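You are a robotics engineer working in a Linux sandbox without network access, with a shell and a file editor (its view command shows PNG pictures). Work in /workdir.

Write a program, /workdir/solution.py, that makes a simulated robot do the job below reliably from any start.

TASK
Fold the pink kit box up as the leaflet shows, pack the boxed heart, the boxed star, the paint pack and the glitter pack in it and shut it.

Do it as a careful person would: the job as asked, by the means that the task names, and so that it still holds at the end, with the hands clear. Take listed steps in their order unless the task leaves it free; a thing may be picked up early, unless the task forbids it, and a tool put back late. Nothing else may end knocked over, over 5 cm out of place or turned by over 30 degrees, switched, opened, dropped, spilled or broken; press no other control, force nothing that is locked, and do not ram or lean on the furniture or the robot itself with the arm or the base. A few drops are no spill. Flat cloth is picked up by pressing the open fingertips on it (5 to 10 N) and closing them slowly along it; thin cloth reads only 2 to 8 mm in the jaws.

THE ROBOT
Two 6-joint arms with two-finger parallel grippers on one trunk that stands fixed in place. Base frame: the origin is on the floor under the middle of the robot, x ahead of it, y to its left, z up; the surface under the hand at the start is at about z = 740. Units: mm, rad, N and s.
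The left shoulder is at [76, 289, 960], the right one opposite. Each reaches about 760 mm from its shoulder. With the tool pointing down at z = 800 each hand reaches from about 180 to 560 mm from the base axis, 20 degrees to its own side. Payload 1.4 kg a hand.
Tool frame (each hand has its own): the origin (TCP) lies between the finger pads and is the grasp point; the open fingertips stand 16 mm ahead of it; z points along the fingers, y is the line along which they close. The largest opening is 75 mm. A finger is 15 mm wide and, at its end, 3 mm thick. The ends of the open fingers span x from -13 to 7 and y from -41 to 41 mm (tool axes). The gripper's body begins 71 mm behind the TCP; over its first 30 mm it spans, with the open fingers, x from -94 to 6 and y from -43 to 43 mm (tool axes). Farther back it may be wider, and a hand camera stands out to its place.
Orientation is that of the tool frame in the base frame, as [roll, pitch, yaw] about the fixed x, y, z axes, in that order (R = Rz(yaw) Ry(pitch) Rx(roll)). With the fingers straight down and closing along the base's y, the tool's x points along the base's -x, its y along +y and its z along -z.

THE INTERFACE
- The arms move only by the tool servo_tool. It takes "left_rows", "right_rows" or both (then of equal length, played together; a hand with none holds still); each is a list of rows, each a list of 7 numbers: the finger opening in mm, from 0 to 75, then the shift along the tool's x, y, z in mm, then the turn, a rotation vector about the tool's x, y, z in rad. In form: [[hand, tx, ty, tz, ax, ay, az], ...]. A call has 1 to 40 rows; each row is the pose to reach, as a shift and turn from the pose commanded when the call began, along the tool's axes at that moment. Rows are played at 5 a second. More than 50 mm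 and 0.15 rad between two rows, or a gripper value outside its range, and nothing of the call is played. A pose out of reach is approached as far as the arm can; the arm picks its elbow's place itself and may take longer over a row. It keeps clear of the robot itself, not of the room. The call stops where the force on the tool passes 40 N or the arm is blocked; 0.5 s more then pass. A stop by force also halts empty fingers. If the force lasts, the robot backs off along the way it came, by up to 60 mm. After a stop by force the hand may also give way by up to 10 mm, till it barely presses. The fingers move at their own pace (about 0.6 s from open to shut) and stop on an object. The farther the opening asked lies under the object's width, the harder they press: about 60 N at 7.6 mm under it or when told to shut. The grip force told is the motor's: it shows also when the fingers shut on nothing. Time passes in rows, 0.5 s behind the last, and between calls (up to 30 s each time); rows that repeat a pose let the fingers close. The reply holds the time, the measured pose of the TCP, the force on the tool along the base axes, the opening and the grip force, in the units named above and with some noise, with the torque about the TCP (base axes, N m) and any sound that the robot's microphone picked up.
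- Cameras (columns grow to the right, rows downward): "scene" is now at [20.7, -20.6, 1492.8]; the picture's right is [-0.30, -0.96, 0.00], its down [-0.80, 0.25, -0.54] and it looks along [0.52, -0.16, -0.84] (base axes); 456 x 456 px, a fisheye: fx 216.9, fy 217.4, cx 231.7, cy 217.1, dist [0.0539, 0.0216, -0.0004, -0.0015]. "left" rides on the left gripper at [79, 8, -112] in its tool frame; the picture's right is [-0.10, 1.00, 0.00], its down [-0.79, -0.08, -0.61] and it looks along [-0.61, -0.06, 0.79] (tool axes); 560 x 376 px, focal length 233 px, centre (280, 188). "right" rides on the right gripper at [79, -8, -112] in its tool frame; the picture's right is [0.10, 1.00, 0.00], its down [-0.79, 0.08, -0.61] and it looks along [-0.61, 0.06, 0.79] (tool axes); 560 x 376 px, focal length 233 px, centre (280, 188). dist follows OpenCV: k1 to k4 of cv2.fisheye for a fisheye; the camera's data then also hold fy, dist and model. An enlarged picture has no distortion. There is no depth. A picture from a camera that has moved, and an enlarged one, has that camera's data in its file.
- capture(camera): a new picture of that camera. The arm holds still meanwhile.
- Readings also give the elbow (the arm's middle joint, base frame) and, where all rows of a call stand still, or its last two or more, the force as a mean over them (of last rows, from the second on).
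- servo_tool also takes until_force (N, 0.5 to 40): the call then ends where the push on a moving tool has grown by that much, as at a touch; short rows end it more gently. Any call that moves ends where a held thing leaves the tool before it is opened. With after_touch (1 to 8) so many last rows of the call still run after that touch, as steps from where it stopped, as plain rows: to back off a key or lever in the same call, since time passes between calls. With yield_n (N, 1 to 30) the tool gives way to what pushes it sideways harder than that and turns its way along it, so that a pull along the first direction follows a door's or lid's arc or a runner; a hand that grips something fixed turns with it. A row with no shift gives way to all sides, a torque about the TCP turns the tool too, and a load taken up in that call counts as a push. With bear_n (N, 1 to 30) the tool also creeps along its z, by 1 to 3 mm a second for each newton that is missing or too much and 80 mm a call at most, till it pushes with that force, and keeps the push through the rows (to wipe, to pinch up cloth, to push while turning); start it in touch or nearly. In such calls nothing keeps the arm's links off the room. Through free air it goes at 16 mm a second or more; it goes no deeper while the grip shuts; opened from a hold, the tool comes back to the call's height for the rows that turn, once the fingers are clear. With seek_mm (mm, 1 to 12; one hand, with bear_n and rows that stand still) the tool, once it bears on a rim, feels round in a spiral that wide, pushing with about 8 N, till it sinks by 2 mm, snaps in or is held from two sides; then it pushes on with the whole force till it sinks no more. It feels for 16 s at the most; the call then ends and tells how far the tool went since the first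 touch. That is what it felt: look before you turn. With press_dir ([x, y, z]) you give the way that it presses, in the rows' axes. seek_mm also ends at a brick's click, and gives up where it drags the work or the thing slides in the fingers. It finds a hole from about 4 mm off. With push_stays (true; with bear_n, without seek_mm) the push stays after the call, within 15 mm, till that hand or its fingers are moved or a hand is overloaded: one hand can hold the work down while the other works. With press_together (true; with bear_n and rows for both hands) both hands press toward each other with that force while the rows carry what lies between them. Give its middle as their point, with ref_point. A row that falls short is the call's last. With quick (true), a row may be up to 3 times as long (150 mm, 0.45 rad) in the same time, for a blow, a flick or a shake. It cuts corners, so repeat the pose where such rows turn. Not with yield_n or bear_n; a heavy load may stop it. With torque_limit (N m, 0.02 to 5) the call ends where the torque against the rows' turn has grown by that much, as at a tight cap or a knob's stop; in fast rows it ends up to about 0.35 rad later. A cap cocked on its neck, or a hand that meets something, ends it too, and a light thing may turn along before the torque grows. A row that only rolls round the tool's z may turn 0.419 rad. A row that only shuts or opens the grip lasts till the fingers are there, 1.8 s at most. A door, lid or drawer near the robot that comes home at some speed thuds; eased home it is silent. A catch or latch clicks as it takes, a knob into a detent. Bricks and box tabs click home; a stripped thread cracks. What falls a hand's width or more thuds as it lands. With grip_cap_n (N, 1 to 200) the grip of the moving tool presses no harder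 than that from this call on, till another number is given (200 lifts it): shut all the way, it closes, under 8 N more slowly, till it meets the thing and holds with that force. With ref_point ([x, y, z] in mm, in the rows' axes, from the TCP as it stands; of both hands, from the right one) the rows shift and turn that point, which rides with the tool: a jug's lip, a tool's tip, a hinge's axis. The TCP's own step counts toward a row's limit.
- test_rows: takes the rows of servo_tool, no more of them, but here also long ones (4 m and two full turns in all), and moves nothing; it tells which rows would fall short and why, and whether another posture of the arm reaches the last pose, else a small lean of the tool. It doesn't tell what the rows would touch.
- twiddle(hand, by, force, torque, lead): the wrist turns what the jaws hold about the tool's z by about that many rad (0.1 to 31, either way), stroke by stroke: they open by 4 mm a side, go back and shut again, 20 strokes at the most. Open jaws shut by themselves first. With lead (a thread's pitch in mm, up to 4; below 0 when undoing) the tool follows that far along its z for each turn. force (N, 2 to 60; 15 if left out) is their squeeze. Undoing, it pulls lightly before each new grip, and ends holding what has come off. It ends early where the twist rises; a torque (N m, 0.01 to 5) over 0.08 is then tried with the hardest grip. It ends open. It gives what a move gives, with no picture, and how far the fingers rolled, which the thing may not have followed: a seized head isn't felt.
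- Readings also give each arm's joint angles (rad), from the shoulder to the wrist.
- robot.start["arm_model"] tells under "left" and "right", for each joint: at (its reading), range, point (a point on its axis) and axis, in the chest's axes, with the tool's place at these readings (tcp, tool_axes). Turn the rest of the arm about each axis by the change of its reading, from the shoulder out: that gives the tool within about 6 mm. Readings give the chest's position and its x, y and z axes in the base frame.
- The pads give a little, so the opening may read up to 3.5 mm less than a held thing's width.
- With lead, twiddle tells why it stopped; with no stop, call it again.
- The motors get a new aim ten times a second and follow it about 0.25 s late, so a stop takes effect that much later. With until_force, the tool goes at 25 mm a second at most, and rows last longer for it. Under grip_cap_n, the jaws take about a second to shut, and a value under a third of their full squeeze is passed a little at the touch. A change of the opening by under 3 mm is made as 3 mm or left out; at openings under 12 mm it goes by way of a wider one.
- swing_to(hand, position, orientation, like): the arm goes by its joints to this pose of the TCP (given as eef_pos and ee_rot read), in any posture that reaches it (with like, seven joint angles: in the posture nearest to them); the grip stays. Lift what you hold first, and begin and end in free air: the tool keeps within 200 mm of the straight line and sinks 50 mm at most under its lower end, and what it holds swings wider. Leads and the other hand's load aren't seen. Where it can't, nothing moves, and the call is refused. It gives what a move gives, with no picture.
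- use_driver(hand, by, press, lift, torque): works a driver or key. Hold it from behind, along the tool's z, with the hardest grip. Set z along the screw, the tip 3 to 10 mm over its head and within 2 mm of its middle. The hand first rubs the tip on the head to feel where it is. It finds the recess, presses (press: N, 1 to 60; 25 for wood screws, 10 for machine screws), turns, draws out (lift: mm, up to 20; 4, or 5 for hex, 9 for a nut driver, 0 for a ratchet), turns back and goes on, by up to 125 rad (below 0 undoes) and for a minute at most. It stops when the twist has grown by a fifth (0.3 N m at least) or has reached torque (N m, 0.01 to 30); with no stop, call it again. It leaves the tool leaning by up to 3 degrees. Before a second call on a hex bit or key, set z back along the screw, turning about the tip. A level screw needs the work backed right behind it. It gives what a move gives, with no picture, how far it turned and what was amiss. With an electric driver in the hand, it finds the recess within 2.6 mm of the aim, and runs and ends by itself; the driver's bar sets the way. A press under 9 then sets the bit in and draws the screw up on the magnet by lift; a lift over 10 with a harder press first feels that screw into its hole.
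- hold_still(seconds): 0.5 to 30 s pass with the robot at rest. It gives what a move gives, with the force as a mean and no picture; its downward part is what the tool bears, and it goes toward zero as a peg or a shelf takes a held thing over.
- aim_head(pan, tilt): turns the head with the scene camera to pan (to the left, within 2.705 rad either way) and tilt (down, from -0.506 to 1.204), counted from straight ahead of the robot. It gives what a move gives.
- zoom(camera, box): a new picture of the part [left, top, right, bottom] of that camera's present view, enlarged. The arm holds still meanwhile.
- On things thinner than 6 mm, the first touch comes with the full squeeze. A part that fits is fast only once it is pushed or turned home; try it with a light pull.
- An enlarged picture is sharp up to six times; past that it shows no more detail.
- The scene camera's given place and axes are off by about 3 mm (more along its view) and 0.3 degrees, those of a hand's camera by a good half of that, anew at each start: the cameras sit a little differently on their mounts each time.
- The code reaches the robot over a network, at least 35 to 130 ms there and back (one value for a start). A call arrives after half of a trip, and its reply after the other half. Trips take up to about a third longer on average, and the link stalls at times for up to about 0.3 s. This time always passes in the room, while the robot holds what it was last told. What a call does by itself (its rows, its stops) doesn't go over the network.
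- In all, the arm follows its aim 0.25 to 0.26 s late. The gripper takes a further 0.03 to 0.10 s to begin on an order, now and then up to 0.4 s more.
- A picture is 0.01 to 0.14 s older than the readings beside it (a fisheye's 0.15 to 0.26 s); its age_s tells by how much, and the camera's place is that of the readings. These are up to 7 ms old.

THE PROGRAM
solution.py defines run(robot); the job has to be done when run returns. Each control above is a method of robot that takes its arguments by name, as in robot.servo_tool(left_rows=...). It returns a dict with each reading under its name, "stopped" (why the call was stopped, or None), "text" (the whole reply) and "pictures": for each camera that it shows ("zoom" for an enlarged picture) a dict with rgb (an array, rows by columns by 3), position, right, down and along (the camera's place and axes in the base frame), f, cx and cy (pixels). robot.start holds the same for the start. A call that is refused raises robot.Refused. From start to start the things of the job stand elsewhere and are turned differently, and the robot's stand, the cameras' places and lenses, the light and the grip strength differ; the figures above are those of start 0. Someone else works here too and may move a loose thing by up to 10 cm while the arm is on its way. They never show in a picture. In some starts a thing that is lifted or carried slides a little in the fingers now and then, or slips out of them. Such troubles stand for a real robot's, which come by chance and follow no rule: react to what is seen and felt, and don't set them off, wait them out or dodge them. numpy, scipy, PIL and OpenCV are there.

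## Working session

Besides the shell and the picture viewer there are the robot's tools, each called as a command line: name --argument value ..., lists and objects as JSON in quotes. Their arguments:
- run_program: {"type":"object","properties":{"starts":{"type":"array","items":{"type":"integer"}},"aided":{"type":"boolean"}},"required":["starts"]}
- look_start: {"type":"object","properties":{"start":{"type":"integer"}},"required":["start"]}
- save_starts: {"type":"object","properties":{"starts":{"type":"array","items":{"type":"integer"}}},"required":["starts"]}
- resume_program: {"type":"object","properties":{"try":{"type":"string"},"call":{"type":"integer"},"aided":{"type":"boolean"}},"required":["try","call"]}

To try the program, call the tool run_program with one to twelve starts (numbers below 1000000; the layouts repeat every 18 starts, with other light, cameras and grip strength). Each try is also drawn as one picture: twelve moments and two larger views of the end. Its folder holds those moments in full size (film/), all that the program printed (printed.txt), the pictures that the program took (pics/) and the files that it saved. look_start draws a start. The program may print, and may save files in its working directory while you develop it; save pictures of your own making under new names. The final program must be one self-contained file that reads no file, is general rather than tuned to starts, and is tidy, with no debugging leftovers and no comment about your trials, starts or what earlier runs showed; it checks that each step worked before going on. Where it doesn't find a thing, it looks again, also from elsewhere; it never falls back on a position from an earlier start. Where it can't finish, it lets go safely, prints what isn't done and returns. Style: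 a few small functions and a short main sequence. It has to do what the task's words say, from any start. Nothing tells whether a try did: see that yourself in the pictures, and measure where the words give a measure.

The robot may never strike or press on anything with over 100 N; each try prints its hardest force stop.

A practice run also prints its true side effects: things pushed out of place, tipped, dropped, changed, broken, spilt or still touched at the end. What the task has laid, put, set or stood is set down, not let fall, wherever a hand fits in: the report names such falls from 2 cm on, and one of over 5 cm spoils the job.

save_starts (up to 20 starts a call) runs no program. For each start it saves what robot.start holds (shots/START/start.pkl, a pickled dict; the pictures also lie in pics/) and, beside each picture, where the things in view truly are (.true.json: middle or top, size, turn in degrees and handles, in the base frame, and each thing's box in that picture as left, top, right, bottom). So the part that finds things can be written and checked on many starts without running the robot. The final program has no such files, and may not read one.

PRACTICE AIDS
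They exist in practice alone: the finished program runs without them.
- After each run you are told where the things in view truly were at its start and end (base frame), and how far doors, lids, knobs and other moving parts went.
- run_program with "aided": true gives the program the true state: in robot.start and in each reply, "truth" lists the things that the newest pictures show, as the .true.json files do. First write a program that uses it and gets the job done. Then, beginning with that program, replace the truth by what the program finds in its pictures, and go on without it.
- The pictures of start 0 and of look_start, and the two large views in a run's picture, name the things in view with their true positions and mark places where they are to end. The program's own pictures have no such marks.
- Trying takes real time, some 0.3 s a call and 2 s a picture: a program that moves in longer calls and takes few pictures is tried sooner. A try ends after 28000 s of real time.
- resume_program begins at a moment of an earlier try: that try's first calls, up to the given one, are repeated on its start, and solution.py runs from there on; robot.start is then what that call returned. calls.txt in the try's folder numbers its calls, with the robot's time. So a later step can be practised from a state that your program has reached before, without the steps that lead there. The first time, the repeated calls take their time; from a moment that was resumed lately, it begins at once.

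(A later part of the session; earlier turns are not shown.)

```bash
cd /workdir; ls; wc -l src/*.py; cat build.py; cat e1.py
```

```text
an.py
build.py
cal.pkl
cal0.py
cal1.py
ds.pkl
ds.py
e1.py
e2.py
e3.py
ed.py
fr.py
kin.py
lg.py
lg2.py
lg3.py
lib.py
lib0.py
pics
rec.py
rect.py
runs
sheet.py
shots
solution.py
src
src_old
src_v5
st.py
start0
t10.py
t11.py
t12.py
t13.py
t14.py
t15.py
t16.py
t17.py
t18.py
t19.py
t2.py
t3.py
t4.py
t5.py
t6.py
t7.py
t8.py
t9.py
t_fit.py
todo
top.py
v
  166 src/a_base.py
  131 src/b_move.py
  110 src/c_box.py
  177 src/d_see.py
  118 src/d_true.py
   75 src/dev.py
  265 src/e_fold.py
  140 src/f_pack.py
   59 src/g_shut.py
   85 src/h_main.py
 1326 total
"""build.py exp.py upto [run checkpoint [from]] -> solution.py (dev build)"""
import sys,glob,pickle,base64
s=''.join(open(f).read() for f in sorted(glob.glob('src/?_*.py')))+open('src/dev.py').read()+open(sys.argv[1]).read()
res=None; frm=None
if len(sys.argv)>3:
    cp=pickle.load(open((glob.glob(f'runs/{sys.argv[3]}/cps.pkl')+glob.glob(f'runs/{sys.argv[3]}*/cps.pkl'))[0],'rb'))[sys.argv[4]]; res=base64.b64encode(pickle.dumps(cp)).decode(); print('resume at call',cp[0]); frm=sys.argv[-1]
s+=f'\nRESUME={res!r}\nFROM={frm!r}\nUPTO={sys.argv[2]!r}\n'
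compile(s,'solution.py','exec'); open('solution.py','w').write(s)
def s_ready(rig):
    get_ready(rig); rig.items=[Item(*k) for k in KIT]
def s_aside(rig):
    for it in rig.items: put_aside(rig,rig.box,it)
    look(rig,rig.box)
def s_sides(rig):
    for s in(1,-1): fold(rig,rig.box,('side',s),74,pry,7,upto=140,hold=15)
def s_turned(rig): fetch(rig,rig.box)
def s_ears(rig):
    for e in product(('front ear','back ear'),(1,-1)): fold(rig,rig.box,e,76,fold_ear)
def s_front(rig): lock_front(rig,rig.box)
def s_wings(rig):
    for s in(1,-1): fold(rig,rig.box,('wing',s),92,pry,7,upto=165,hold=20)
def s_flap(rig): fold(rig,rig.box,'flap',35,pry,5,press=28,squeeze=18)
def s_btip(rig): fold(rig,rig.box,'back wall',7,tip_up)
def s_packed(rig):
    for it in rig.items: pack(rig,rig.box,it)
def s_shut(rig): shut(rig,rig.box)
STEPS='ready aside sides turned ears front wings flap btip packed shut'.split()
def experiment(rig):
    for n in STEPS[STEPS.index(FROM)+1 if FROM else 0:STEPS.index(UPTO)+1]:
        globals()['s_'+n](rig); checkpoint(rig,n)
```

```bash
cd /workdir; cat src/a_base.py src/b_move.py src/c_box.py
```

```text
import re
from itertools import cycle, product, takewhile

import cv2
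import numpy as np
from scipy.ndimage import map_coordinates
from scipy.spatial.transform import Rotation

TABLE = 740.0
CARD = 2.6
UP = np.array([0.0, 0.0, 1.0])
TIP = np.array([2.0, 0.0, 16.0])
JOINTS = [0, 1, 3, 4, 5, 6]
STIFF = np.array([72, 72, 72, 10, 10, 10.0])
SAG = np.radians([0, 0.07, 0.17, 0.6, 0.5, 0])
FREE = np.zeros(6)
BULGES = np.array([[95, 0, -128], [-94, 0, -100], [-44, 0, -220], [0, 43, -60], [0, -43, -60]])


class Failed(Exception):
    """A step that could not be done."""


def vec(*v):
    return np.array(v, float)


def unit(v):
    return np.asarray(v, float) / np.linalg.norm(v)


def turn(v):
    return cv2.Rodrigues(np.asarray(v, float))[0]


def spin(degrees):
    return turn(np.radians(degrees) * UP)


def bearing(v):
    return np.degrees(np.arctan2(v[1], v[0]))


def wrap(angle, period=360):
    return (angle + period / 2) % period - period / 2


def rotvec(R):
    return Rotation.from_matrix(R).as_rotvec()


def cross(a, b):
    return np.array([a[1] * b[2] - a[2] * b[1], a[2] * b[0] - a[0] * b[2], a[0] * b[1] - a[1] * b[0]])


def shove(force, at=(0, 0, 0)):
    """A push: a force and its torque, when it acts so far from the middle of the fingertips."""
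    return np.r_[force, cross(at, force)]


def attitude(yaw, lean=0.0, toward=0.0):
    """Tool axes: fingers down and turned by yaw, then leant so that they point toward a bearing (degrees)."""
    t = np.radians(toward)
    tilt = turn(np.radians(lean) * vec(np.sin(t), -np.cos(t), 0))
    return tilt @ spin(yaw) @ np.diag([-1.0, 1.0, -1.0])


def tilted(R, degrees):
    """The tool turned about the line along which its fingers close."""
    return R @ turn(vec(0, -np.radians(degrees), 0))


class Arm:
    """One arm: its kinematics, the errors of its readings and the pose last commanded."""

    def __init__(self, start, side):
        model = start["arm_model"][side]
        chest = np.array(start["chest position"])
        self.side, self.sign = side, 1 if side == "left" else -1
        self.home = np.array(model["at"])[JOINTS]
        self.limits = np.array(model["range"])[JOINTS]
        self.points = np.array(model["point"])[JOINTS] + chest
        self.axes = [unit(a) for a in np.array(model["axis"])[JOINTS]]
        self.tcp = np.array(model["tcp"]) + chest
        self.tool = Rotation.from_matrix(np.array(model["tool_axes"]).T).as_matrix()
        self.errors = np.zeros(12)
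        self.read(start)
        self.resync()
        self.grip = min(75.0, self.opening)

    def read(self, reply):
        self.q = np.array(reply[self.side + "_joint angles"])[JOINTS]
        self.seen = (np.array(reply[self.side + "_eef_pos"]),
                     Rotation.from_euler("xyz", reply[self.side + "_ee_rot"]).as_matrix())
        self.opening = reply[self.side + "_opening"]
        self.squeeze = reply[self.side + "_grip_force"]
        self.force = np.array(reply[self.side + "_force"])

    def resync(self):
        """Take the pose that was reached as the commanded one."""
        self.told, self.q_told, self.push, self.adrift = self.seen, self.q, FREE, True
        self.aim = self.where()

    def chain(self, q):
        """TCP, tool axes, joint points and joint axes at these joint angles."""
        R, t, points, axes = np.eye(3), np.zeros(3), [], []
        for axis, point, angle in zip(self.axes, self.points, q - self.home):
            points.append(R @ point + t)
            axes.append(R @ axis)
            Q = turn(axis * angle)
            t, R = t + R @ (point - Q @ point), R @ Q
        return R @ self.tcp + t, R @ self.tool, np.array(points), np.array(axes)

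    def bent(self, q):
        """The chain as it truly stands, with gravity's sag and the calibrated errors."""
        p, R, P, A = self.chain(q)
        masses = [(1, 1.3, (P[1] + P[2]) / 2), (2, 1.0, (P[2] + P[3]) / 2), (3, 0.7, P[4]),
                  (5, 0.8, p + R @ vec(-44, 0, -90))]
        load = [9.8e-3 * A[j] @ cross(UP, sum(m * (c - P[j]) for link, m, c in masses if link >= j))
                for j in range(6)]
        p, R, P, A = self.chain(q + self.errors[:6] + SAG * load)
        return p + self.errors[6:9], R, P + self.errors[6:9], A

    def where(self):
        """True place of the fingertips and true tool axes."""
        p, R = self.bent(self.q - SAG * STIFF * (self.q_told - self.q))[:2]
        return p + R @ TIP, R

    def pushing(self, q, push):
        """The joint angles to command so that the fingertips, held at q, give this push."""
        p, R, P, A = self.bent(q)
        levers = np.cross(A, p + R @ TIP - P)
        ahead = (1 / STIFF + SAG) * (levers @ push[:3] + A @ push[3:]) / 1000
        ahead /= max(1, np.linalg.norm(ahead @ levers) / 104)
        return np.clip(q + ahead, self.limits[:, 0] + 0.02, self.limits[:, 1] - 0.02)

    def solve(self, tip, R, q):
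        """Joint readings that truly give this pose, and the miss in mm and degrees: the tool's attitude gives way first."""
        low, high = self.limits[:, 0] + 0.04, self.limits[:, 1] - 0.04
        for _ in range(40):
            p, S, P, A = self.bent(q)
            p = p + S @ TIP
            miss = np.r_[tip - p, 15 * rotvec(R @ S.T)]
            J = np.vstack([np.cross(A, p - P).T, 15 * A.T])
            for _ in range(3):
                step = np.linalg.solve(J.T @ J + 3 * np.eye(6), J.T @ miss)
                J[:, ((q <= low) & (step < 0)) | ((q >= high) & (step > 0))] = 0
            q = np.clip(q + step / max(1, np.abs(step).max() / 0.3), low, high)
            if np.abs(step).max() < 3e-4:
                break
        return q, np.linalg.norm(miss[:3]), np.degrees(np.linalg.norm(miss[3:]) / 15)

    def strain(self, poses):
        """How badly these poses suit the arm: degrees that the tool gives way, plus any lack of room at the trunk."""
        q, worst = vec(0, 0.8, 1.4, 0.9, 1.57, 0), 0
        for tip, R, *_ in poses:
            q, miss, askew = self.solve(tip, R, q)
            hand = tip + BULGES @ R.T
            crowded = np.minimum(190 - hand[:, 0], 920 - hand[:, 2]).max()
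            worst = max(worst, askew + 10 * miss + max(0, crowded))
        return worst

    def heading(self, point, yaw):
        """Of the two yaws that close the fingers along the same line, the one that suits the wrist."""
        ahead = bearing(point - self.points[0])
        return ahead + wrap(yaw - ahead, 180)


def between(a, b, step, swing=0.125):
    """Poses (tip, axes, opening, push) from a to b, in rows no longer than step."""
    w = rotvec(a[1].T @ b[1])
    n = int(max(1, np.ceil(np.linalg.norm(b[0] - a[0]) / step), np.ceil(np.linalg.norm(w) / swing),
                np.ceil(np.linalg.norm(b[3][:3] - a[3][:3]) / 4)))
    return [(a[0] + (b[0] - a[0]) * t, a[1] @ turn(w * t), b[2], a[3] + (b[3] - a[3]) * t)
            for t in np.arange(1, n + 1) / n]


def evened(paths):
    n = max(map(len, paths.values()))
    return {arm: rows + rows[-1:] * (n - len(rows)) for arm, rows in paths.items()}


class Rig:
    """The robot with its two calibrated arms."""

    def __init__(self, robot):
        self.robot = robot
        self.left, self.right = Arm(robot.start, "left"), Arm(robot.start, "right")
        self.arms = (self.left, self.right)
        self.clicks, self.head = 0, None

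    def path(self, arm, stops, step):
        """Rows (tip, axes, opening, push, joint angles) through the stops; None in a stop keeps the last value."""
        last, poses = (*arm.aim, arm.grip, arm.push), []
        for stop in stops:
            if len(stop) == 3 and stop[0] is None and stop[1] is None:
                poses += [last] * 2
            poses += between(last, [old if new is None else new for old, new in zip(last, (*stop, None, None, None))], step)
            last = poses[-1]
        q, told, rows = arm.q, arm.q_told, []
        for tip, R, grip, push in poses:
            q, miss, askew = arm.solve(tip, R, q)
            if miss > 3 or askew > 45:
                raise Failed(f"the {arm.side} hand does not reach {tip.round()}")
            goal = arm.pushing(q, push)
            (p0, R0), (p1, R1) = arm.chain(told)[:2], arm.chain(goal)[:2]
            n = int(max(np.linalg.norm(p1 - p0) / 44, np.linalg.norm(rotvec(R0.T @ R1)) / 0.135)) + 1
            rows += [(tip, R, grip, push, told + (goal - told) * k / n) for k in range(1, n + 1)]
            told = goal
        return rows

    def send(self, paths, **options):
        call = {}
        for arm, rows in paths.items():
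            p0, R0 = arm.told
            call[arm.side + "_rows"] = out = []
            for tip, R, grip, push, q in rows:
                p, S = arm.chain(q)[:2]
                out.append([float(v) for v in (grip, *(R0.T @ (p - p0)), *rotvec(R0.T @ S))])
        try:
            reply = self.robot.servo_tool(**call, **options)
        except self.robot.Refused as refusal:
            raise Failed(f"a move was refused: {refusal}")
        for arm, rows in paths.items():
            tip, R, arm.grip, arm.push, arm.q_told = rows[-1]
            arm.told, arm.aim = arm.chain(arm.q_told)[:2], (tip, R)
        self.clicks += reply["text"].count("click")
        for arm in self.arms:
            arm.read(reply)
        return reply

    def play(self, paths, **options):
        """Plays the rows. After a jolt to a pressing hand or a snap in the jaws, both hands take up their work again."""
        for _ in range(6):
            paths = evened(paths)
            while True:
                reply = self.send({arm: rows[:40] for arm, rows in paths.items()}, **options)
                if reply["stopped"] or "out of reach" in reply["text"]:
                    break
                paths = {arm: rows[40:] for arm, rows in paths.items()}
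                if not any(paths.values()):
                    return
            jolt = re.search(r"row (\d+) \((\w+) hand\): the (force|held thing)", reply["stopped"] or "")
            done = max(0, int(jolt[1]) - 2) if jolt else 0
            left = {arm: paths[arm][done:] if arm in paths else [(*arm.aim, arm.grip, arm.push)] for arm in self.arms}
            for arm in self.arms if reply["stopped"] else paths:
                arm.resync()
            if not jolt or jolt[3] == "force" and not left[getattr(self, jolt[2])][0][3].any():
                break
            again = evened({arm: self.path(arm, [left[arm][0][:4]], 10) for arm in self.arms})
            paths = {arm: again[arm] + left[arm][1:] for arm in self.arms}
        raise Failed("a move was stopped: " + (reply["stopped"] or "out of reach"))

    def anchor(self, arm):
        """After a stop the commanded pose is only roughly known: an absolute move in free air sets it again."""
        if arm.adrift:
            p, R = arm.told
            reply = self.robot.swing_to(hand=arm.side, position=p.tolist(), like=np.insert(arm.q_told, 2, 0).tolist(),
                                        orientation=Rotation.from_matrix(R).as_euler("xyz").tolist())
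            arm.read(reply)
            arm.adrift = False

    def wait(self, seconds):
        self.clicks += self.robot.hold_still(seconds=seconds)["text"].count("click")

    def go(self, arm, *stops, step=35, **options):
        self.play({arm: self.path(arm, stops, step)}, **options)

    def track(self, arm, *stops, trim=FREE[:3]):
        """Goes from stop to stop, each time making up for what the soft joints fell short; gives the last correction."""
        for tip, *rest in stops:
            self.go(arm, (tip + trim, *rest), step=8)
            trim = np.clip(trim + 0.8 * (tip - arm.where()[0]), -14, 14)
        return trim

    def lift_off(self, arm, height=70):
        """Lifts a pressing hand without dragging the card."""
        tip = vec(*arm.where()[0][:2], arm.aim[0][2])
        self.go(arm, (tip,), (None, None, None, FREE), (tip + height * UP,))

    def let_go(self):
        """Eases off and opens both hands where they are."""
        for arm in self.arms:
            self.go(arm, (*arm.where(), None, FREE), (None, None, min(75, arm.opening + 20)), grip_cap_n=200)

    def park(self):
        """Takes both hands up and out of the head's view."""
        paths = {}
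        for arm in self.arms:
            tip, spot = arm.aim[0], vec(280, 350 * arm.sign, TABLE + 240)
            if np.linalg.norm(tip - spot) > 1:
                rise = [(vec(*tip[:2], TABLE + 110), None, None, FREE), (None,), (None,)] if tip[2] < TABLE + 110 else []
                paths[arm] = self.path(arm, [*rise, (spot, attitude(0), None, FREE)], 40)
        if paths:
            self.play(paths)
        for arm in self.arms:
            self.anchor(arm)


def mirrored(half):
    return [(-half[0][0], half[0][1]), *half, *[(-x, y) for x, y in half[:0:-1]]]


# The flat blank: each panel's parent and outline. The first edge is its crease. Side 1 is at +x, side -1 mirrors it.
PANELS = {
    "base": (None, mirrored([(86.5, -61.5), (86.5, 61.5)])),
    "front wall": ("base", mirrored([(87.5, -61.5), (87.5, -107)])),
    "wall top": ("front wall", mirrored([(83.5, -107), (83.5, -113.5)])),
    "inner wall": ("wall top", mirrored([(83.2, -113.5), (81, -156), (65.5, -156), (63, -159.3), (33, -159.3), (30, -156)])),
    "back wall": ("base", mirrored([(87.5, 61.5), (87.5, 107.5)])),
    "lid": ("back wall", mirrored([(83, 107.5), (83, 221)])),
    "flap": ("lid", mirrored([(77.5, 221), (65, 257.5)])),
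}
for _s in (1, -1):
    for _name, _parent, _outline in (
            ("side", "base", [(86.5, -58.5), (86.5, 58.5), (131.5, 58.5), (131.5, -58.5)]),
            ("front ear", ("side", _s), [(90, -58.5), (129.5, -58.5), (129.5, -97), (119, -116), (90, -116)]),
            ("back ear", ("side", _s), [(90, 58.5), (129.5, 58.5), (129.5, 91.5), (119, 111.5), (90, 111.5)]),
            ("wing", "lid", [(83, 114), (83, 214), (118.5, 200.5), (118.5, 154), (104.5, 128.5), (96, 119.5), (89, 115.5)])):
        PANELS[_name, _s] = _parent, [(_s * x, y) for x, y in _outline]
BLANK = [[(0, 257.5), (65, 257.5), (77.5, 221), (82.5, 221), (83, 214), (118.5, 200.5), (118.5, 154),
          (104.5, 128.5), (96, 119.5), (89, 115.5)],
         [(90, 111.5), (119, 111.5), (129.5, 91.5), (129.5, 59), (131.5, 58.5), (131.5, -58.5), (129.5, -59),
          (129.5, -97), (119, -116), (90, -116)],
         [(83.2, -116), (81, -156), (65.5, -156), (63, -159.3), (33, -159.3), (30, -156), (0, -156)]]


class Frame:
    """A place on the table. For the box, x points to a side, y toward the lid and z up from the table."""

    def __init__(self, x, y, yaw):
        self.pose = dict(x=x, y=y, yaw=yaw)

    origin = property(lambda self: vec(self.pose["x"], self.pose["y"], TABLE))
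    yaw = property(lambda self: self.pose["yaw"])
    R = property(lambda self: spin(self.yaw))

    def at(self, *p):
        return self.origin + self.R @ vec(*p)

    def local(self, p):
        return (p - self.origin) @ self.R


WORK = Frame(385, 0, 180)


def hinged(outline):
    """A panel's corners, a point on its crease and the way that the panel lies from there."""
    corners = np.array([(x, y, CARD / 2) for x, y in outline])
    out = unit(cross(corners[1] - corners[0], UP))
    return corners, corners[0], out * np.sign(out @ (corners[2] - corners[0]))


HINGED = {part: hinged(outline) for part, (_, outline) in PANELS.items()}


class Box(Frame):
    """The kit box: its place and, in degrees, how far each panel is folded."""
    swing = 0.4

    def __init__(self, x, y, yaw):
        super().__init__(x, y, yaw)
        self.pose.update(dict.fromkeys(PANELS, 0.0))

    def faces(self, eye):
        """What the eye sees, from the bottom up: polygons that count 1 for a pink face and 0 for a cut edge."""
        placed, slabs = {None: (self.R, self.origin)}, []
        for part, (parent, _) in PANELS.items():
            corners, point, out = HINGED[part]
            R, t = placed[parent]
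            Q = turn(np.radians(self.pose[part]) * cross(out, UP))
            placed[part] = R, t = R @ Q, t + R @ (point - Q @ point)
            middle = corners @ R.T + t
            skin = R[:, 2] * np.copysign(CARD / 2, R[:, 2] @ (eye - middle[0]))
            slabs.append((middle + skin, middle - skin))
        for near, far in sorted(slabs, key=lambda slab: round(slab[0][:, 2].mean() / 4)):
            if near[:, 2].max() > TABLE + 8:
                yield np.r_[near[1:], near[:1], far[:1], far[:0:-1]], 0
            yield near, 1


class Item(Frame):
    """A block to pack: its size, key and mean tint, its place in the box and the way the fingers are turned to put it there."""
    swing = 2

    def __init__(self, name, size, key, mean, place, across, label=()):
        super().__init__(0, 0, 0)
        self.name, self.size, self.key, self.mean = name, vec(*size), key, vec(*mean)
        self.place, self.across, self.label, self.packed = vec(*place), across, label, False

    def corners(self):
        return self.origin + (np.array(list(product((-0.5, 0.5), (-0.5, 0.5), (0, 1)))) * self.size) @ self.R.T

    def faces(self, eye):
        """The block's faces, and with more weight the vivid label of a pale one."""
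        corners = self.corners()
        for face in ([1, 3, 7, 5], [0, 1, 3, 2], [4, 5, 7, 6], [0, 1, 5, 4], [2, 3, 7, 6]):
            yield corners[face], 1
        if self.label:
            yield np.array([self.at(x, y, self.size[2]) for x, y in self.label]), 3


KIT = (("paint pack", (75, 26, 17), (-0.85, 0.9), (-0.45, 0.46), (-26, -21), 0),
       ("glitter pack", (40, 26, 17), (-1.17, -0.24), (-0.58, -0.16), (44, -21), 0),
       ("boxed heart", (56, 46, 17), (0.93, 1.33), (0.25, 0.68), (-35, 28), 90, mirrored([(24.5, -9), (24.5, 19)])),
       ("boxed star", (56, 46, 17), (-0.85, 0.9), (-0.21, 0.07), (35, 28), 90))
```

```bash
cd /workdir; cat src/d_see.py src/d_true.py
```

```text
PLACE = ["x", "y", "yaw"]
HIDDEN = 195
PINK, GREY = (0.11, 0.38), (-0.25, 0.45)


class View:
    """A picture with its camera."""

    def __init__(self, picture):
        self.rgb = picture["rgb"]  #dev
        self.eye = np.array(picture["position"], float)
        self.R = Rotation.from_matrix(np.array([picture[k] for k in ("right", "down", "along")]).T).as_matrix()
        self.f, self.centre = picture["f"], vec(picture["cx"], picture["cy"]) - 0.5
        rgb = picture["rgb"].astype(np.float32)
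        burnt = (rgb[..., 0] > 248) & (rgb[..., 1] < 230)
        rgb[burnt, 0] = np.maximum(255, 1.37 * rgb[burnt, 1])
        log = np.log(cv2.GaussianBlur(rgb, (0, 0), 0.6) + 8)
        self.tint = log[..., ::2] - log[..., 1:2]
        self.pink = self.tint.sum(2)
        self.tint -= np.median(self.tint[self.pink <= max(-0.14, np.percentile(self.pink, 3))], 0)

    def project(self, points):
        c = (points - self.eye) @ self.R
        return self.centre + self.f * c[..., :2] / np.maximum(c[..., 2:], 1)

    def point(self, pixel, height=0):
        """The point at this height over the table that a pixel shows."""
        ray = self.R @ vec(*(pixel - self.centre), self.f)
        return self.eye + ray * (TABLE + height - self.eye[2]) / ray[2]

    def card(self):
        """For each pixel, from -1 to 1, how much it looks like a face of the card and not like table or cut edge."""
        line = cv2.morphologyEx(self.pink, cv2.MORPH_BLACKHAT, np.ones((7, 7)))
        card = np.clip(np.clip((self.pink - 0.06) / 0.2, -1, 1) - 2 * np.clip((line - 0.1) / 0.1, 0, 1), -1, 1)
        card[max(0, int(self.project(vec(HIDDEN, 0, TABLE))[1])):] = 0
        return card

    def unlike(self, colour):
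        """How far each pixel's tint, taken relative to the wood's, lies from this one."""
        return np.linalg.norm(self.tint - np.float32(colour), axis=2)

    def keyed(self, item):
        """The pixels of the item's key colour."""
        return (self.unlike(item.key) < 0.55 * np.linalg.norm(item.key)).astype(np.uint8)

    def goods(self):
        """For each pixel, how much it looks like an item: -1 for table or card, 0.2 for white or grey, 1 for a vivid colour."""
        odd = np.minimum(np.minimum(self.unlike((0, 0)), self.unlike(PINK)), 0.5)
        vivid = np.clip((np.minimum(odd, self.unlike(GREY)) - 0.35) / 0.1, -1, 1)
        return 0.6 * np.clip((odd - 0.06 - 0.3 * np.maximum(cv2.dilate(odd, np.ones((5, 5))), 0.25)) / 0.08, -1, 1) + 0.4 * vivid


class Fit:
    """Moves a thing till its drawing covers as much of the evidence in a view as it can."""

    def __init__(self, thing, view, evidence):
        self.thing, self.view, self.evidence = thing, view, cv2.resize(evidence, None, fx=2, fy=2)

    def covered(self):
        """Sum and mean of the evidence under the drawing."""
        faces = [(2 * self.view.project(polygon) + 0.5, weight) for polygon, weight in self.thing.faces(self.view.eye)]
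        corners, size = np.concatenate([polygon for polygon, _ in faces]), np.array(self.evidence.shape[1::-1])
        low = np.clip(corners.min(0), 0, size - 1).astype(int)
        high = np.clip(corners.max(0) + 2, low + 1, size).astype(int)
        drawing = np.zeros((high - low)[::-1], np.float32)
        for polygon, weight in faces:
            cv2.fillPoly(drawing, [np.rint(16 * (polygon - low)).astype(np.int32)], weight, shift=4)
        total = cv2.sumElems(drawing * self.evidence[low[1]:high[1], low[0]:high[0]])[0]
        return total, total / max(1, cv2.sumElems(drawing)[0])

    def score(self, change):
        self.thing.pose.update(change)
        return self.covered()[0]

    def choose(self, changes):
        self.thing.pose.update(max(changes, key=self.score))

    def climb(self, keys, steps):
        pose, best = self.thing.pose, self.score({})
        for step in steps:
            before = None
            while best != before:
                before = best
                for key, sign in product(keys, (1, -1)):
                    old = pose[key]
                    score = self.score({key: old + sign * step * {"x": 1, "y": 1, "yaw": self.thing.swing}.get(key, 2)})
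                    if score <= best:
                        pose[key] = old
                    best = max(best, score)
        return dict(pose)


def overhead(rig, point, span):
    """An enlarged picture from the head, about span wide at this point."""
    c = (point - rig.head.eye) @ rig.head.R
    middle = rig.head.centre + rig.head.f * np.arctan2(np.hypot(*c[:2]), c[2]) * unit(c[:2])
    half = rig.head.f * np.arctan(span / 2 / np.linalg.norm(c))
    corners = np.clip([*(middle - half), *(middle + half)], 0, len(rig.head.pink))
    return View(rig.robot.zoom(camera="scene", box=corners.tolist())["pictures"]["zoom"])


def survey(rig):
    """The whole of the table that the hands can reach."""
    return overhead(rig, vec(430, 0, TABLE), 1150)


def blobs(mask):
    """The middles of a mask's patches, the largest first."""
    _, _, stats, middles = cv2.connectedComponentsWithStats(mask.astype(np.uint8))
    return middles[1 + np.argsort(-stats[1:, cv2.CC_STAT_AREA])]


def search_box(view, box):
    """Finds the box anywhere in the view, however it is turned."""
    fit, found = Fit(box, view, view.card()), []
    for pixel, yaw in product(blobs(view.pink > 0.12)[:1], range(0, 360, 24)):
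        x, y, _ = view.point(pixel) - spin(yaw) @ vec(0, 45, 0)
        box.pose.update(x=x, y=y, yaw=yaw)
        found.append(fit.climb(PLACE, (16, 8, 4)))
    fit.choose(found or [{}])


def look(rig, box, *parts):
    """Parks the hands and measures where the box is and how far these panels are folded; gives the view."""
    rig.park()
    for _ in range(4):
        before = box.origin
        view = overhead(rig, box.at(0, 45, 15), 500)
        fit = Fit(box, view, view.card())
        fit.climb(PLACE, (8, 4, 2))
        for _ in range(2):
            angles = product(range(0, 130, 3 if len(parts) < 2 else 10), repeat=len(parts))
            fit.choose([dict(zip(parts, guess)) for guess in angles])
            fit.climb(PLACE + list(parts), (2, 1, 0.5, 0.25))
        report(rig, box, parts, fit)  #dev
        if fit.covered()[1] < 0.3:
            search_box(survey(rig), box)
        elif np.linalg.norm(box.origin - before) < 30:
            return view
    raise Failed("the box is not to be seen")


def spot_item(view, item, within=np.inf):
    """Tries the item's shape on the patches of its key colour; a patch that goes on past the item's ends counts less."""
    fit, found, last = Fit(item, view, view.goods()), [], dict(item.pose)
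    tints = [Fit(item, view, view.tint[..., k].copy()) for k in (0, 1)]
    places = [view.point(pixel, 17) for pixel in blobs(cv2.dilate(view.keyed(item), np.ones((3, 3))))]
    for x, y, _ in [p for p in places if 150 < p[0] < 720 and abs(p[1]) < 560 and np.linalg.norm(p - item.origin) < within][:5]:
        trials = []
        for yaw in range(0, 360 if item.label else 180, 30):
            item.pose.update(x=x, y=y, yaw=yaw)
            trials.append(fit.climb(PLACE, (4, 2, 1, 0.5, 0.25)))
        fit.choose(trials)
        pose, miss = dict(item.pose), np.linalg.norm([tint.covered()[1] for tint in tints] - item.mean)
        if miss < 0.17 + 0.45 * np.linalg.norm(item.mean) and fit.covered()[1] > -0.25:
            for x, y, _ in [item.at(end * item.size[0], 0, 0) for end in (0.7, -0.7)]:
                item.pose.update(x=x, y=y)
                miss += fit.covered()[1] / 4
            found.append((miss, pose))
    item.pose.update(min(found, key=lambda entry: entry[0], default=(0, last))[1])
    return bool(found)


def find_item(rig, item):
    """Finds the item with the head, first on the whole table and then from close by; failing that, with the hands' cameras."""
    rig.park()
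    if spot_item(survey(rig), item) and spot_item(overhead(rig, item.origin, 300), item, 60):
        return
    say('not seen by the head', item.name)  #dev
    for arm, y in product(rig.arms, (400, 230, 60)):
        rig.park()
        rig.go(arm, (vec(440, y * arm.sign, TABLE + 170), attitude(0), 0, FREE))
        if spot_item(hand_view(rig, arm), item):
            return rig.park()
    raise Failed(f"the {item.name} is not to be seen")


def blank_outline(box):
    """Points along the flat blank's free edges, and their outward normals."""
    points, normals = [], []
    for line in BLANK:
        for a, b in zip(np.array(line), np.array(line[1:])):
            n, d = int(np.linalg.norm(b - a) // 6), unit(b - a)
            for k, s in product(range(n), (1, -1)):
                x, y = a + (b - a) * (k + 0.5) / n
                points.append(box.at(s * x, y, CARD))
                normals.append(box.R @ vec(-s * d[1], d[0], 0))
    return np.array(points), np.array(normals)


def edge_offsets(view, u, n, reach):
    """How far along each normal the picture turns from pink to wood, and whether it does."""
    s = np.arange(-reach - 2, reach + 2.01, 0.5)
    q = u[:, None] + s[None, :, None] * n[:, None]
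    v = map_coordinates(cv2.GaussianBlur(view.pink, (0, 0), 0.55), [q[..., 1], q[..., 0]], order=1, cval=np.nan)
    s, rows = s[4:-4], np.arange(len(u))
    step = np.nan_to_num(np.where((v[:, :-8] > 0.15) & (v[:, 8:] < -0.1), v[:, :-8] - v[:, 8:], 0))
    slope = np.nan_to_num(v[:, 2:-6] - v[:, 6:-2]) * (step > 0)
    k = np.argmax(slope * (1 - 0.3 * np.abs(s) / reach), 1)
    w = np.maximum(slope - 0.5 * slope[rows, k][:, None], 0) * (np.abs(s - s[k][:, None]) <= 2)
    return (w * s).sum(1) / (w.sum(1) + 1e-9), step[rows, k] > 0.35


def locate_camera(view, box):
    """Moves the view's camera till the flat blank's outline fits; gives the fit's information matrix."""
    points, normals = blank_outline(box)
    eye0, R0 = view.eye, view.R
    prior = np.diag([1 / 10 ** 2] * 3 + [1 / 60 ** 2] * 3)
    for reach in (35, 30, 25, 18, 12, 8, 5, 4, 3, 3):
        u = view.project(points)
        t = view.project(points + np.cross(UP, normals)) - u
        n = np.c_[t[:, 1], -t[:, 0]] / (np.linalg.norm(t, axis=1)[:, None] + 1e-9)
        n *= np.sign(np.sum(n * (view.project(points + normals) - u), 1))[:, None]
        d, good = edge_offsets(view, u, n, reach)
        if good.sum() < 30:
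            return None
        moves = [np.broadcast_to(e, points.shape) for e in np.eye(3)]
        moves += [np.cross(e * 1e-3, points - view.eye) for e in np.eye(3)]
        J = np.array([np.sum((view.project(points - m) - u) * n, 1) for m in moves]).T[good]
        d, x, sofar = d[good], np.zeros(6), np.r_[view.eye - eye0, 1e3 * rotvec(view.R @ R0.T)]
        for _ in range(10):
            w = 1 / ((reach / 5) ** 2 + (d - J @ x) ** 2)
            info = J.T @ (J * w[:, None]) + prior
            x = np.linalg.solve(info, J.T @ (w * d) - prior @ sofar)
        view.eye, view.R = view.eye + x[:3], turn(x[3:] * 1e-3) @ view.R
    return info if np.median(np.abs(d - J @ x)) < 0.5 else None


def hand_view(rig, arm):
    """A picture of the hand's camera, placed by the calibrated arm."""
    view = View(rig.robot.capture(camera=arm.side)["pictures"][arm.side])
    p0, R0 = arm.seen
    view.mount, view.q = (R0.T @ (view.eye - p0), R0.T @ view.R), arm.q
    view.eye, view.R = camera_pose(arm, view)
    rig.robot.log[-1][2]['cam'] = (view.eye, view.R)  #dev
    return view


def camera_pose(arm, view):
    p, R = arm.bent(view.q)[:2]
    return p + R @ (view.mount[0] + arm.errors[9:]), R @ view.mount[1]


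def fit_errors(arm, fits):
    """Joint offsets, base shift and camera shift that explain where the hand's camera was; gives each view's misfit."""
    spread = np.r_[np.radians([0.5, 1, 1, 2, 2, 4]), 8, 8, 8, 1.7, 1.7, 1.7]

    def misses():
        out = []
        for view, info in fits:
            eye, R = camera_pose(arm, view)
            noise = np.linalg.inv(info) + np.diag([0.7 ** 2] * 3 + [3.0 ** 2] * 3)
            out.append(np.linalg.solve(np.linalg.cholesky(noise), np.r_[view.eye - eye, 1e3 * rotvec(view.R @ R.T)]))
        return np.concatenate(out + [arm.errors / spread])

    for _ in range(3):
        r, base, J = misses(), arm.errors, []
        for e in np.diag(spread * 0.01):
            arm.errors = base + e
            J.append((misses() - r) / 0.01)
        arm.errors = base - spread * np.linalg.lstsq(np.array(J).T, r, rcond=None)[0]
    p, R = arm.bent(arm.q_told)[:2]
    arm.aim = p + R @ TIP, R
    return np.sqrt(np.mean(misses()[:-12].reshape(-1, 6) ** 2, 1))


def viewpoints(arm, box):
    """Varied poses from which the hand's camera sees the flat blank."""
    x, y, _ = box.local(vec(380, 50 * arm.sign, TABLE))
    target = box.at(np.clip(x, -130, 130), np.clip(y, -90, 160), 0)
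    for yaw, lean, toward, height in ((20, 10, 180, 150), (-20, 25, 90, 110), (45, 35, 45, 100), (90, 20, 130, 110),
                                      (130, 30, 90, 90), (60, 0, 0, 80), (0, 25, -20, 110)):
        R = attitude(-arm.sign * yaw, lean, -arm.sign * toward)
        sight, eye = R @ unit([-0.3, 0, 0.95]), R @ vec(77, 0, -128)
        yield target - sight * (height + eye[2]) / -sight[2] - eye, R, 0


def calibrate(rig, arm, box):
    """Learns the arm's errors from pictures of the flat blank; tells whether they agree."""
    arm.errors, fits, misfit = np.zeros(12), [], []
    for pose in viewpoints(arm, box):
        if arm.strain([pose]) < 30:
            rig.go(arm, pose)
            view = hand_view(rig, arm)
            info = locate_camera(view, box)
            if info is not None:
                fits.append((view, info))
                misfit = fit_errors(arm, fits)
    while len(fits) > 4 and max(misfit) > 2.5:
        del fits[np.argmax(misfit)]
        misfit = fit_errors(arm, fits)
    say(arm.side, np.round(misfit, 1), np.degrees(arm.errors[:6]).round(1), arm.errors[6:].round(1))  #dev
    return len(fits) >= 4 and max(misfit) <= 2.5
```

```bash
cd /workdir; cat src/e_fold.py
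```

```text
class Crease:
    """A crease of the box: a point on it, the way its flap lies when flat and the flap's length."""

    def __init__(self, box, x, y, way, length, height=CARD / 2):
        self.point, self.length, self.bearing = box.at(x, y, height), length, box.yaw + way
        self.out = spin(self.bearing)[:, 0]

    def axes(self, angle):
        """Along the flap and normal to it, when it is folded by this angle."""
        a = np.radians(angle)
        return np.cos(a) * self.out + np.sin(a) * UP, np.cos(a) * UP - np.sin(a) * self.out

    def at(self, angle, radius, under=0.0):
        along, normal = self.axes(angle)
        return self.point + radius * along - under * normal

    def force(self, angle, size):
        return shove(size * self.axes(angle)[1])

    def tool(self, arm, lean):
        """Fingers that close across the crease and point toward the flap's side by lean."""
        return attitude(arm.heading(self.point, self.bearing + 90), lean, self.bearing)


class Straddle:
    """An open hand astride a crease: one fingertip pins the card behind it, the other's pad takes the flap's edge."""

    def __init__(self, arm, crease, tilt, start):
        self.arm, self.crease, self.tilt, self.start = arm, crease, tilt, start
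        self.behind = 68 - crease.length * np.cos(np.radians(start))

    def pose(self, roll, opening, ask, push, on_one=True):
        crease = self.crease
        half = (opening / 2 + 1.5) * crease.axes(roll)[0]
        force = -push * UP - (roll > 0) * push / 6 * crease.out
        return (crease.at(0, -self.behind, -CARD / 2) + half, tilted(crease.tool(self.arm, roll), self.tilt), ask,
                shove(force, -half * on_one))

    def reach(self, angle, radius, under=0.0):
        """From the pinning fingertip to a point on the flap, and that line's slope."""
        way = self.crease.at(angle, radius, under) - self.crease.at(0, -self.behind, -CARD / 2)
        return way, np.degrees(np.arcsin(unit(way)[2]))

    def rolled(self, angle, push):
        """The hand rolled about the pinning fingertip till the flap stands at this angle."""
        if angle < 120:
            way, slope = self.reach(angle, self.crease.length)
            most = 38 if 0 < self.start < 35 else 30
            roll = min(most, slope - max(0, self.reach(self.start, self.crease.length)[1] - 2)) if angle < 110 else 30
        else:
            way, roll = self.reach(angle, self.behind / 2, 2.8)
        opening = way @ self.crease.axes(roll)[0] - 1.5
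        return self.pose(roll, opening, max(12, opening - np.interp(angle, [80, 110], [10, 3])), push, angle < 160)


def easiest(options, strain):
    """The first option that suits the arm, or else the one that suits it best."""
    tried = []
    for option in options:
        tried.append((strain(option), option))
        if tried[-1][0] < 1:
            break
    return min(tried, key=lambda entry: entry[0])[1]


def creases(box, panel):
    """The places along a flat-lying panel's crease at which a hand can take it, the best first."""
    if panel == "flap":
        return [Crease(box, x, 221, 90, 36.5) for x in (0, 20, -20)]
    name, s = panel
    if name == "wing":
        return [Crease(box, s * 83, 177, 90 - 90 * s, 35.5)]
    return [Crease(box, s * 86.5, y, 90 - 90 * s, 45) for y in (0, 18, -18, 36, -36)]


def pry(rig, box, panel, upto=0, hold=0, press=24, squeeze=13):
    """Bends a panel up by one stage. The pad keeps its edge only so far, so a flat one takes three stages to fold."""
    now = box.pose[panel]
    start, upto, hold = (0, 57, 0) if now < 15 else (26, 84, 0) if now < 35 else (43, upto, hold)
    places = creases(box, panel)
    arms = sorted(rig.arms, key=lambda arm: np.linalg.norm(places[0].point - arm.points[0]))
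    options = [Straddle(arm, crease, tilt, start) for tilt in (0, 10, -10, 20, -20, 30) for crease in places for arm in arms]
    hand = easiest(options, lambda o: o.arm.strain([o.rolled(a, 0) for a in range(start, upto, 15)]))
    arm = hand.arm
    say('pry', panel, start, arm.side, 'tilt', hand.tilt, box.local(hand.crease.point))  #dev
    tip, R = hand.pose(2 if start else -2.5, 74.5, 0, 0)[:2]
    rig.go(arm, (tip + 80 * UP, R, 74.5, FREE), (tip + 40 * UP,), grip_cap_n=squeeze)
    tip = tip + rig.track(arm, (tip + 30 * UP,)) * vec(1, 1, 0)
    landing = [(tip + 4 * UP,), (tip + UP,), (tip, R, None, shove(-4 * UP))]
    if start:
        rig.go(arm, *landing, hand.pose(2, 74.5, 74.5, press), step=7)
        tell(arm, box, 'landed')  #dev
    else:
        rig.go(arm, *landing, (tip, R, None, shove(-0.7 * press * UP)), step=7)
        tell(arm, box, 'landed')  #dev
        for ask in np.array([22, 17, 12]) + hand.crease.length - 2.5:
            rig.go(arm, (None, None, ask))
            if arm.opening > ask + 2:
                break
        hand.behind = arm.opening + 1.5 - hand.crease.length
        say('  bite', ask, arm.opening)  #dev
    rig.go(arm, *[hand.rolled(a, press) for a in (start, start, *range(start, upto + 1, 3))])
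    tell(arm, box, 'rolled'); snap(rig, box, 'roll')  #dev
    if hold:
        rig.wait(hold)
    back = [hand.rolled(a, 8) for a in range(upto, min(80, (start + upto) // 2 - 10), -10)]
    rig.go(arm, *[(tip, R, min(75, ask + min(20, 4 * k)), push) for k, (tip, R, ask, push) in enumerate(back, 1 if hold else 5)],
           grip_cap_n=200)
    rig.lift_off(arm)


def underway(box):
    """The places that the box passes as it slides to the work place and turns there."""
    middle, places = vec(0, 49, 0), []
    a, b = box.at(*middle), WORK.at(*middle)
    for t in np.linspace(0, 1, 13):
        yaw = box.yaw + t * wrap(WORK.yaw - box.yaw)
        places.append(Frame(*(a + (b - a) * min(1, 3 * t) - spin(yaw) @ middle)[:2], yaw))
    return places


def sliding(arm, box, grip, hold):
    """The poses of a hand that takes the box along this way, as far as they suit the arm."""
    poses = [(place.at(*grip), place.R @ hold) for place in underway(box)]
    return list(takewhile(lambda pose: arm.strain([pose]) < 2, poses))


def carry(rig, box):
    """Takes the box by a standing side and slides it toward the work place."""
    options = ((arm, side, sliding(arm, box, vec(side * 88, y, 26), tilted(attitude(yaw), tilt)))
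               for tilt, y, arm, side, yaw in product((0, 15, -15), (0, 35, -35), rig.arms, (1, -1), (90, -90)))
    arm, side, way = easiest(options, lambda option: len(underway(box)) - len(option[2]))
    say('carry', arm.side, side, len(way))  #dev
    if len(way) < 2:
        raise Failed("no hand reaches the box")
    (tip, R), aside = way[0], box.R @ vec(side * 4, 0, 0)
    rig.go(arm, (tip + aside + 70 * UP, R, 45, FREE))
    rig.go(arm, (tip + aside,), (tip, R, 20), (None, None, 0), step=15, grip_cap_n=30)
    say('  grip', arm.opening)  #dev
    rig.go(arm, *way, step=15)
    rig.go(arm, (None, None, 35), (None,), (arm.aim[0] + 70 * UP,), grip_cap_n=200)
    box.pose.update(underway(box)[len(way) - 1].pose)


def press_on(rig, arm, point, R, force):
    """Sets the shut fingertips down on a point and presses there."""
    rig.go(arm, (point + 60 * UP, R, 0, FREE), (point + 20 * UP,))
    point = point + rig.track(arm, (point + 12 * UP,), (point + 6 * UP,)) * vec(1, 1, 0)
    rig.go(arm, (point + 3 * UP,), (point,), (None, None, None, shove(-force * UP)), step=8)
    tell(arm, rig.box, 'press')  #dev


def pin(rig, arm, point, force):
    """Holds flat card down, the hand leaning back to its own side."""
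    press_on(rig, arm, point, attitude(-30 * arm.sign, 33, -80 * arm.sign), force)


def fold_ear(rig, box, ear):
    """Takes a standing ear by its faces and swings it in, well past square; the other hand pins the blank."""
    def along(angle):
        return box.R @ vec(-sx * np.sin(np.radians(angle)), sy * np.cos(np.radians(angle)), 0)

    def swung(angle, opening, height=29, out=0):
        tip = box.at(sx * (86.5 + out), sy * 58.5, height) + 40 * along(angle)
        ahead = bearing(tip - arm.points[0])
        return tip, attitude(np.clip(midway + sx * sy * (angle - 75), ahead - 108, ahead + 108)), opening, FREE

    sx, sy = ear[1], -1 if ear[0] == "front ear" else 1
    arm, holder = rig.arms[::-sy]
    pin(rig, holder, box.at(0, -sy * 135, CARD), 15)
    start = int(box.pose[ear]) if box.pose[ear] > 20 else 0
    midway = arm.heading(box.at(sx * 86.5, sy * 58.5, 0), bearing(along(75)))
    rig.go(arm, swung(start, 44, 85, 5), grip_cap_n=12)
    rig.go(arm, swung(start, 44, 29, 5), swung(start + 10, 20, out=2), swung(start + 20, 12), (None, None, 0), step=15)
    say('ear', ear, arm.opening)  #dev
    rig.go(arm, *[swung(a, 0) for a in range(145, start + 25, -10)[::-1]])
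    tell(arm, box); snap(rig, box, 'swung')  #dev
    rig.wait(10)
    rig.go(arm, *[swung(a, 0) for a in range(130, 84, -15)], (None, None, 30), swung(85, 30, 85), grip_cap_n=200)
    rig.lift_off(holder)


def tip_up(rig, box, wall):
    """Tips the box by an ear over its front or back edge, so that the table bends that wall up."""
    def tipped(angle):
        Q = turn(-sy * np.radians(angle) * box.R[:, 0])
        return hinge + Q @ (ear - hinge), Q @ R, 0, shove(-min(7, angle) * UP)

    sy, arm = (-1, rig.left) if wall == "front wall" else (1, rig.right)
    hinge, ear = box.at(0, sy * 61.5, 0), box.at(48, sy * 60, 20)
    R = attitude(arm.heading(ear, box.yaw))
    rig.go(arm, (ear + 70 * UP, R, 36, FREE))
    rig.go(arm, (ear,), (None, None, 0), step=15, grip_cap_n=40)
    say('tip', wall, arm.opening)  #dev
    rig.go(arm, *map(tipped, range(4, 41, 4)))
    tell(arm, box); snap(rig, box, 'tipped', 560)  #dev
    rig.go(arm, *map(tipped, range(36, -1, -4)), (None, None, 30), (ear + 70 * UP,), grip_cap_n=200)


def raise_front(rig, box):
    """The shut left fingers slide under the low front wall and stand it up."""
    arm, front = rig.left, Crease(box, 0, -61.5, -90, 94.5)
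    R = front.tool(arm, -35)
    rig.go(arm, (front.at(0, 110, -70), R, 0, FREE))
    rig.go(arm, (front.at(0, 108, -3),), step=15)
    raising = [(front.at(a, np.interp(a, [8, 40], [85, 77]), 3), R, 0, front.force(a + 20, 4)) for a in range(8, 101, 8)]
    rig.go(arm, (front.at(0, 87, -3),), *raising, step=10)


def catch_front(rig, box):
    """One left finger stands a front wall that has sprung open up again, while the other passes over its inner wall."""
    arm, front = rig.left, Crease(box, 0, -61.5, -90, 94.5)
    half = -29 * front.axes(-58)[0]
    rig.go(arm, (box.at(0, -130, 70) + half, front.tool(arm, -58), 56, FREE))
    rig.go(arm, *[(box.at(0, y, z) + half,) for y, z in ((-120, 18), (-90, 22), (-62, 34))], (None,), step=10)


def rolling(arm, box, angle, slack):
    """One fingertip leads the inner wall round to this angle, a little outward as it passes the ears; the other backs the wall."""
    top = Crease(box, 0, -58, -90, 42.5, 46.5)
    lean = np.interp(angle, [120, 140, 190, 240], [30, 20, 20, 0])
    lead = top.at(angle, np.interp(angle, [185, 235], [28, 37]), 3)
    back = np.interp(angle, [115, 140, 160, 185, 270], [-45, -88, -88, -63, -61])
    opening = max(0, (box.local(lead)[1] - 1.5 - back) / np.cos(np.radians(lean)))
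    half = -(opening / 2 + 1.5) * top.axes(-lean)[0]
    out = slack * np.interp(angle, [140, 165, 190, 215], [0, 1, 1, 0]) * top.out
    force = 8 * top.axes(angle)[1] if angle < 185 else 8 * np.cos(np.radians(angle)) * UP
    return lead - half + out, top.tool(arm, -lean), opening, shove(force, half)


def roll_front(rig, box):
    """Rolls the front wall's inner wall over the ears and squeezes its tabs into their slots; the other hand pins the base."""
    arm, holder = rig.arms
    pin(rig, holder, box.at(0, 20, CARD), 20)
    low = box.pose["front wall"] < 30
    (raise_front if low else catch_front)(rig, box)
    tell(arm, box, 'up'); snap(rig, box, 'up')  #dev
    for begin, slack in ((120, 5) if low else (190, 0), (175, 13), (175, 18)):
        rig.go(arm, *[rolling(arm, box, a, slack) for a in range(begin, 191, 5)], step=8)
        tell(arm, box, 'a190'); snap(rig, box)  #dev
        rig.go(arm, *[rolling(arm, box, a, slack) for a in range(195, 246, 5)], step=8)
        tell(arm, box, 'a245'); snap(rig, box)  #dev
        if arm.where()[0][2] < TABLE + 28:
            break
    else:
        raise Failed("the ears are in the inner wall's way")
    rig.wait(5)
    rig.go(arm, (box.at(0, -56, 14), None, 0, shove(-20 * UP)), grip_cap_n=20)
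    tell(arm, box, 'pinch'); snap(rig, box)  #dev
    rig.go(arm, *[(box.at(0, -57, 14), None, 0, shove(-force * UP)) for force in range(20, -1, -2)], grip_cap_n=200)
    tell(arm, box, 'squeezed'); snap(rig, box)  #dev
    if not rig.clicks:
        rig.go(arm, (box.at(0, -58, 12), None, 0, shove(-28 * UP)), (None,), (None,), grip_cap_n=18)
        tell(arm, box, 'pushed'); snap(rig, box)  #dev
    rig.go(arm, (None, None, 0, FREE), (None, None, 24), (box.at(0, -58, 80),), grip_cap_n=200)
    rig.lift_off(holder)


def flatten_top(rig, box):
    """Presses the front wall's top down square, so that the lid's flap can pass over it."""
    press_on(rig, rig.left, box.at(0, -58, 49), attitude(rig.left.heading(box.origin, box.yaw + 90)), 25)
    rig.wait(10)
    rig.lift_off(rig.left)
```

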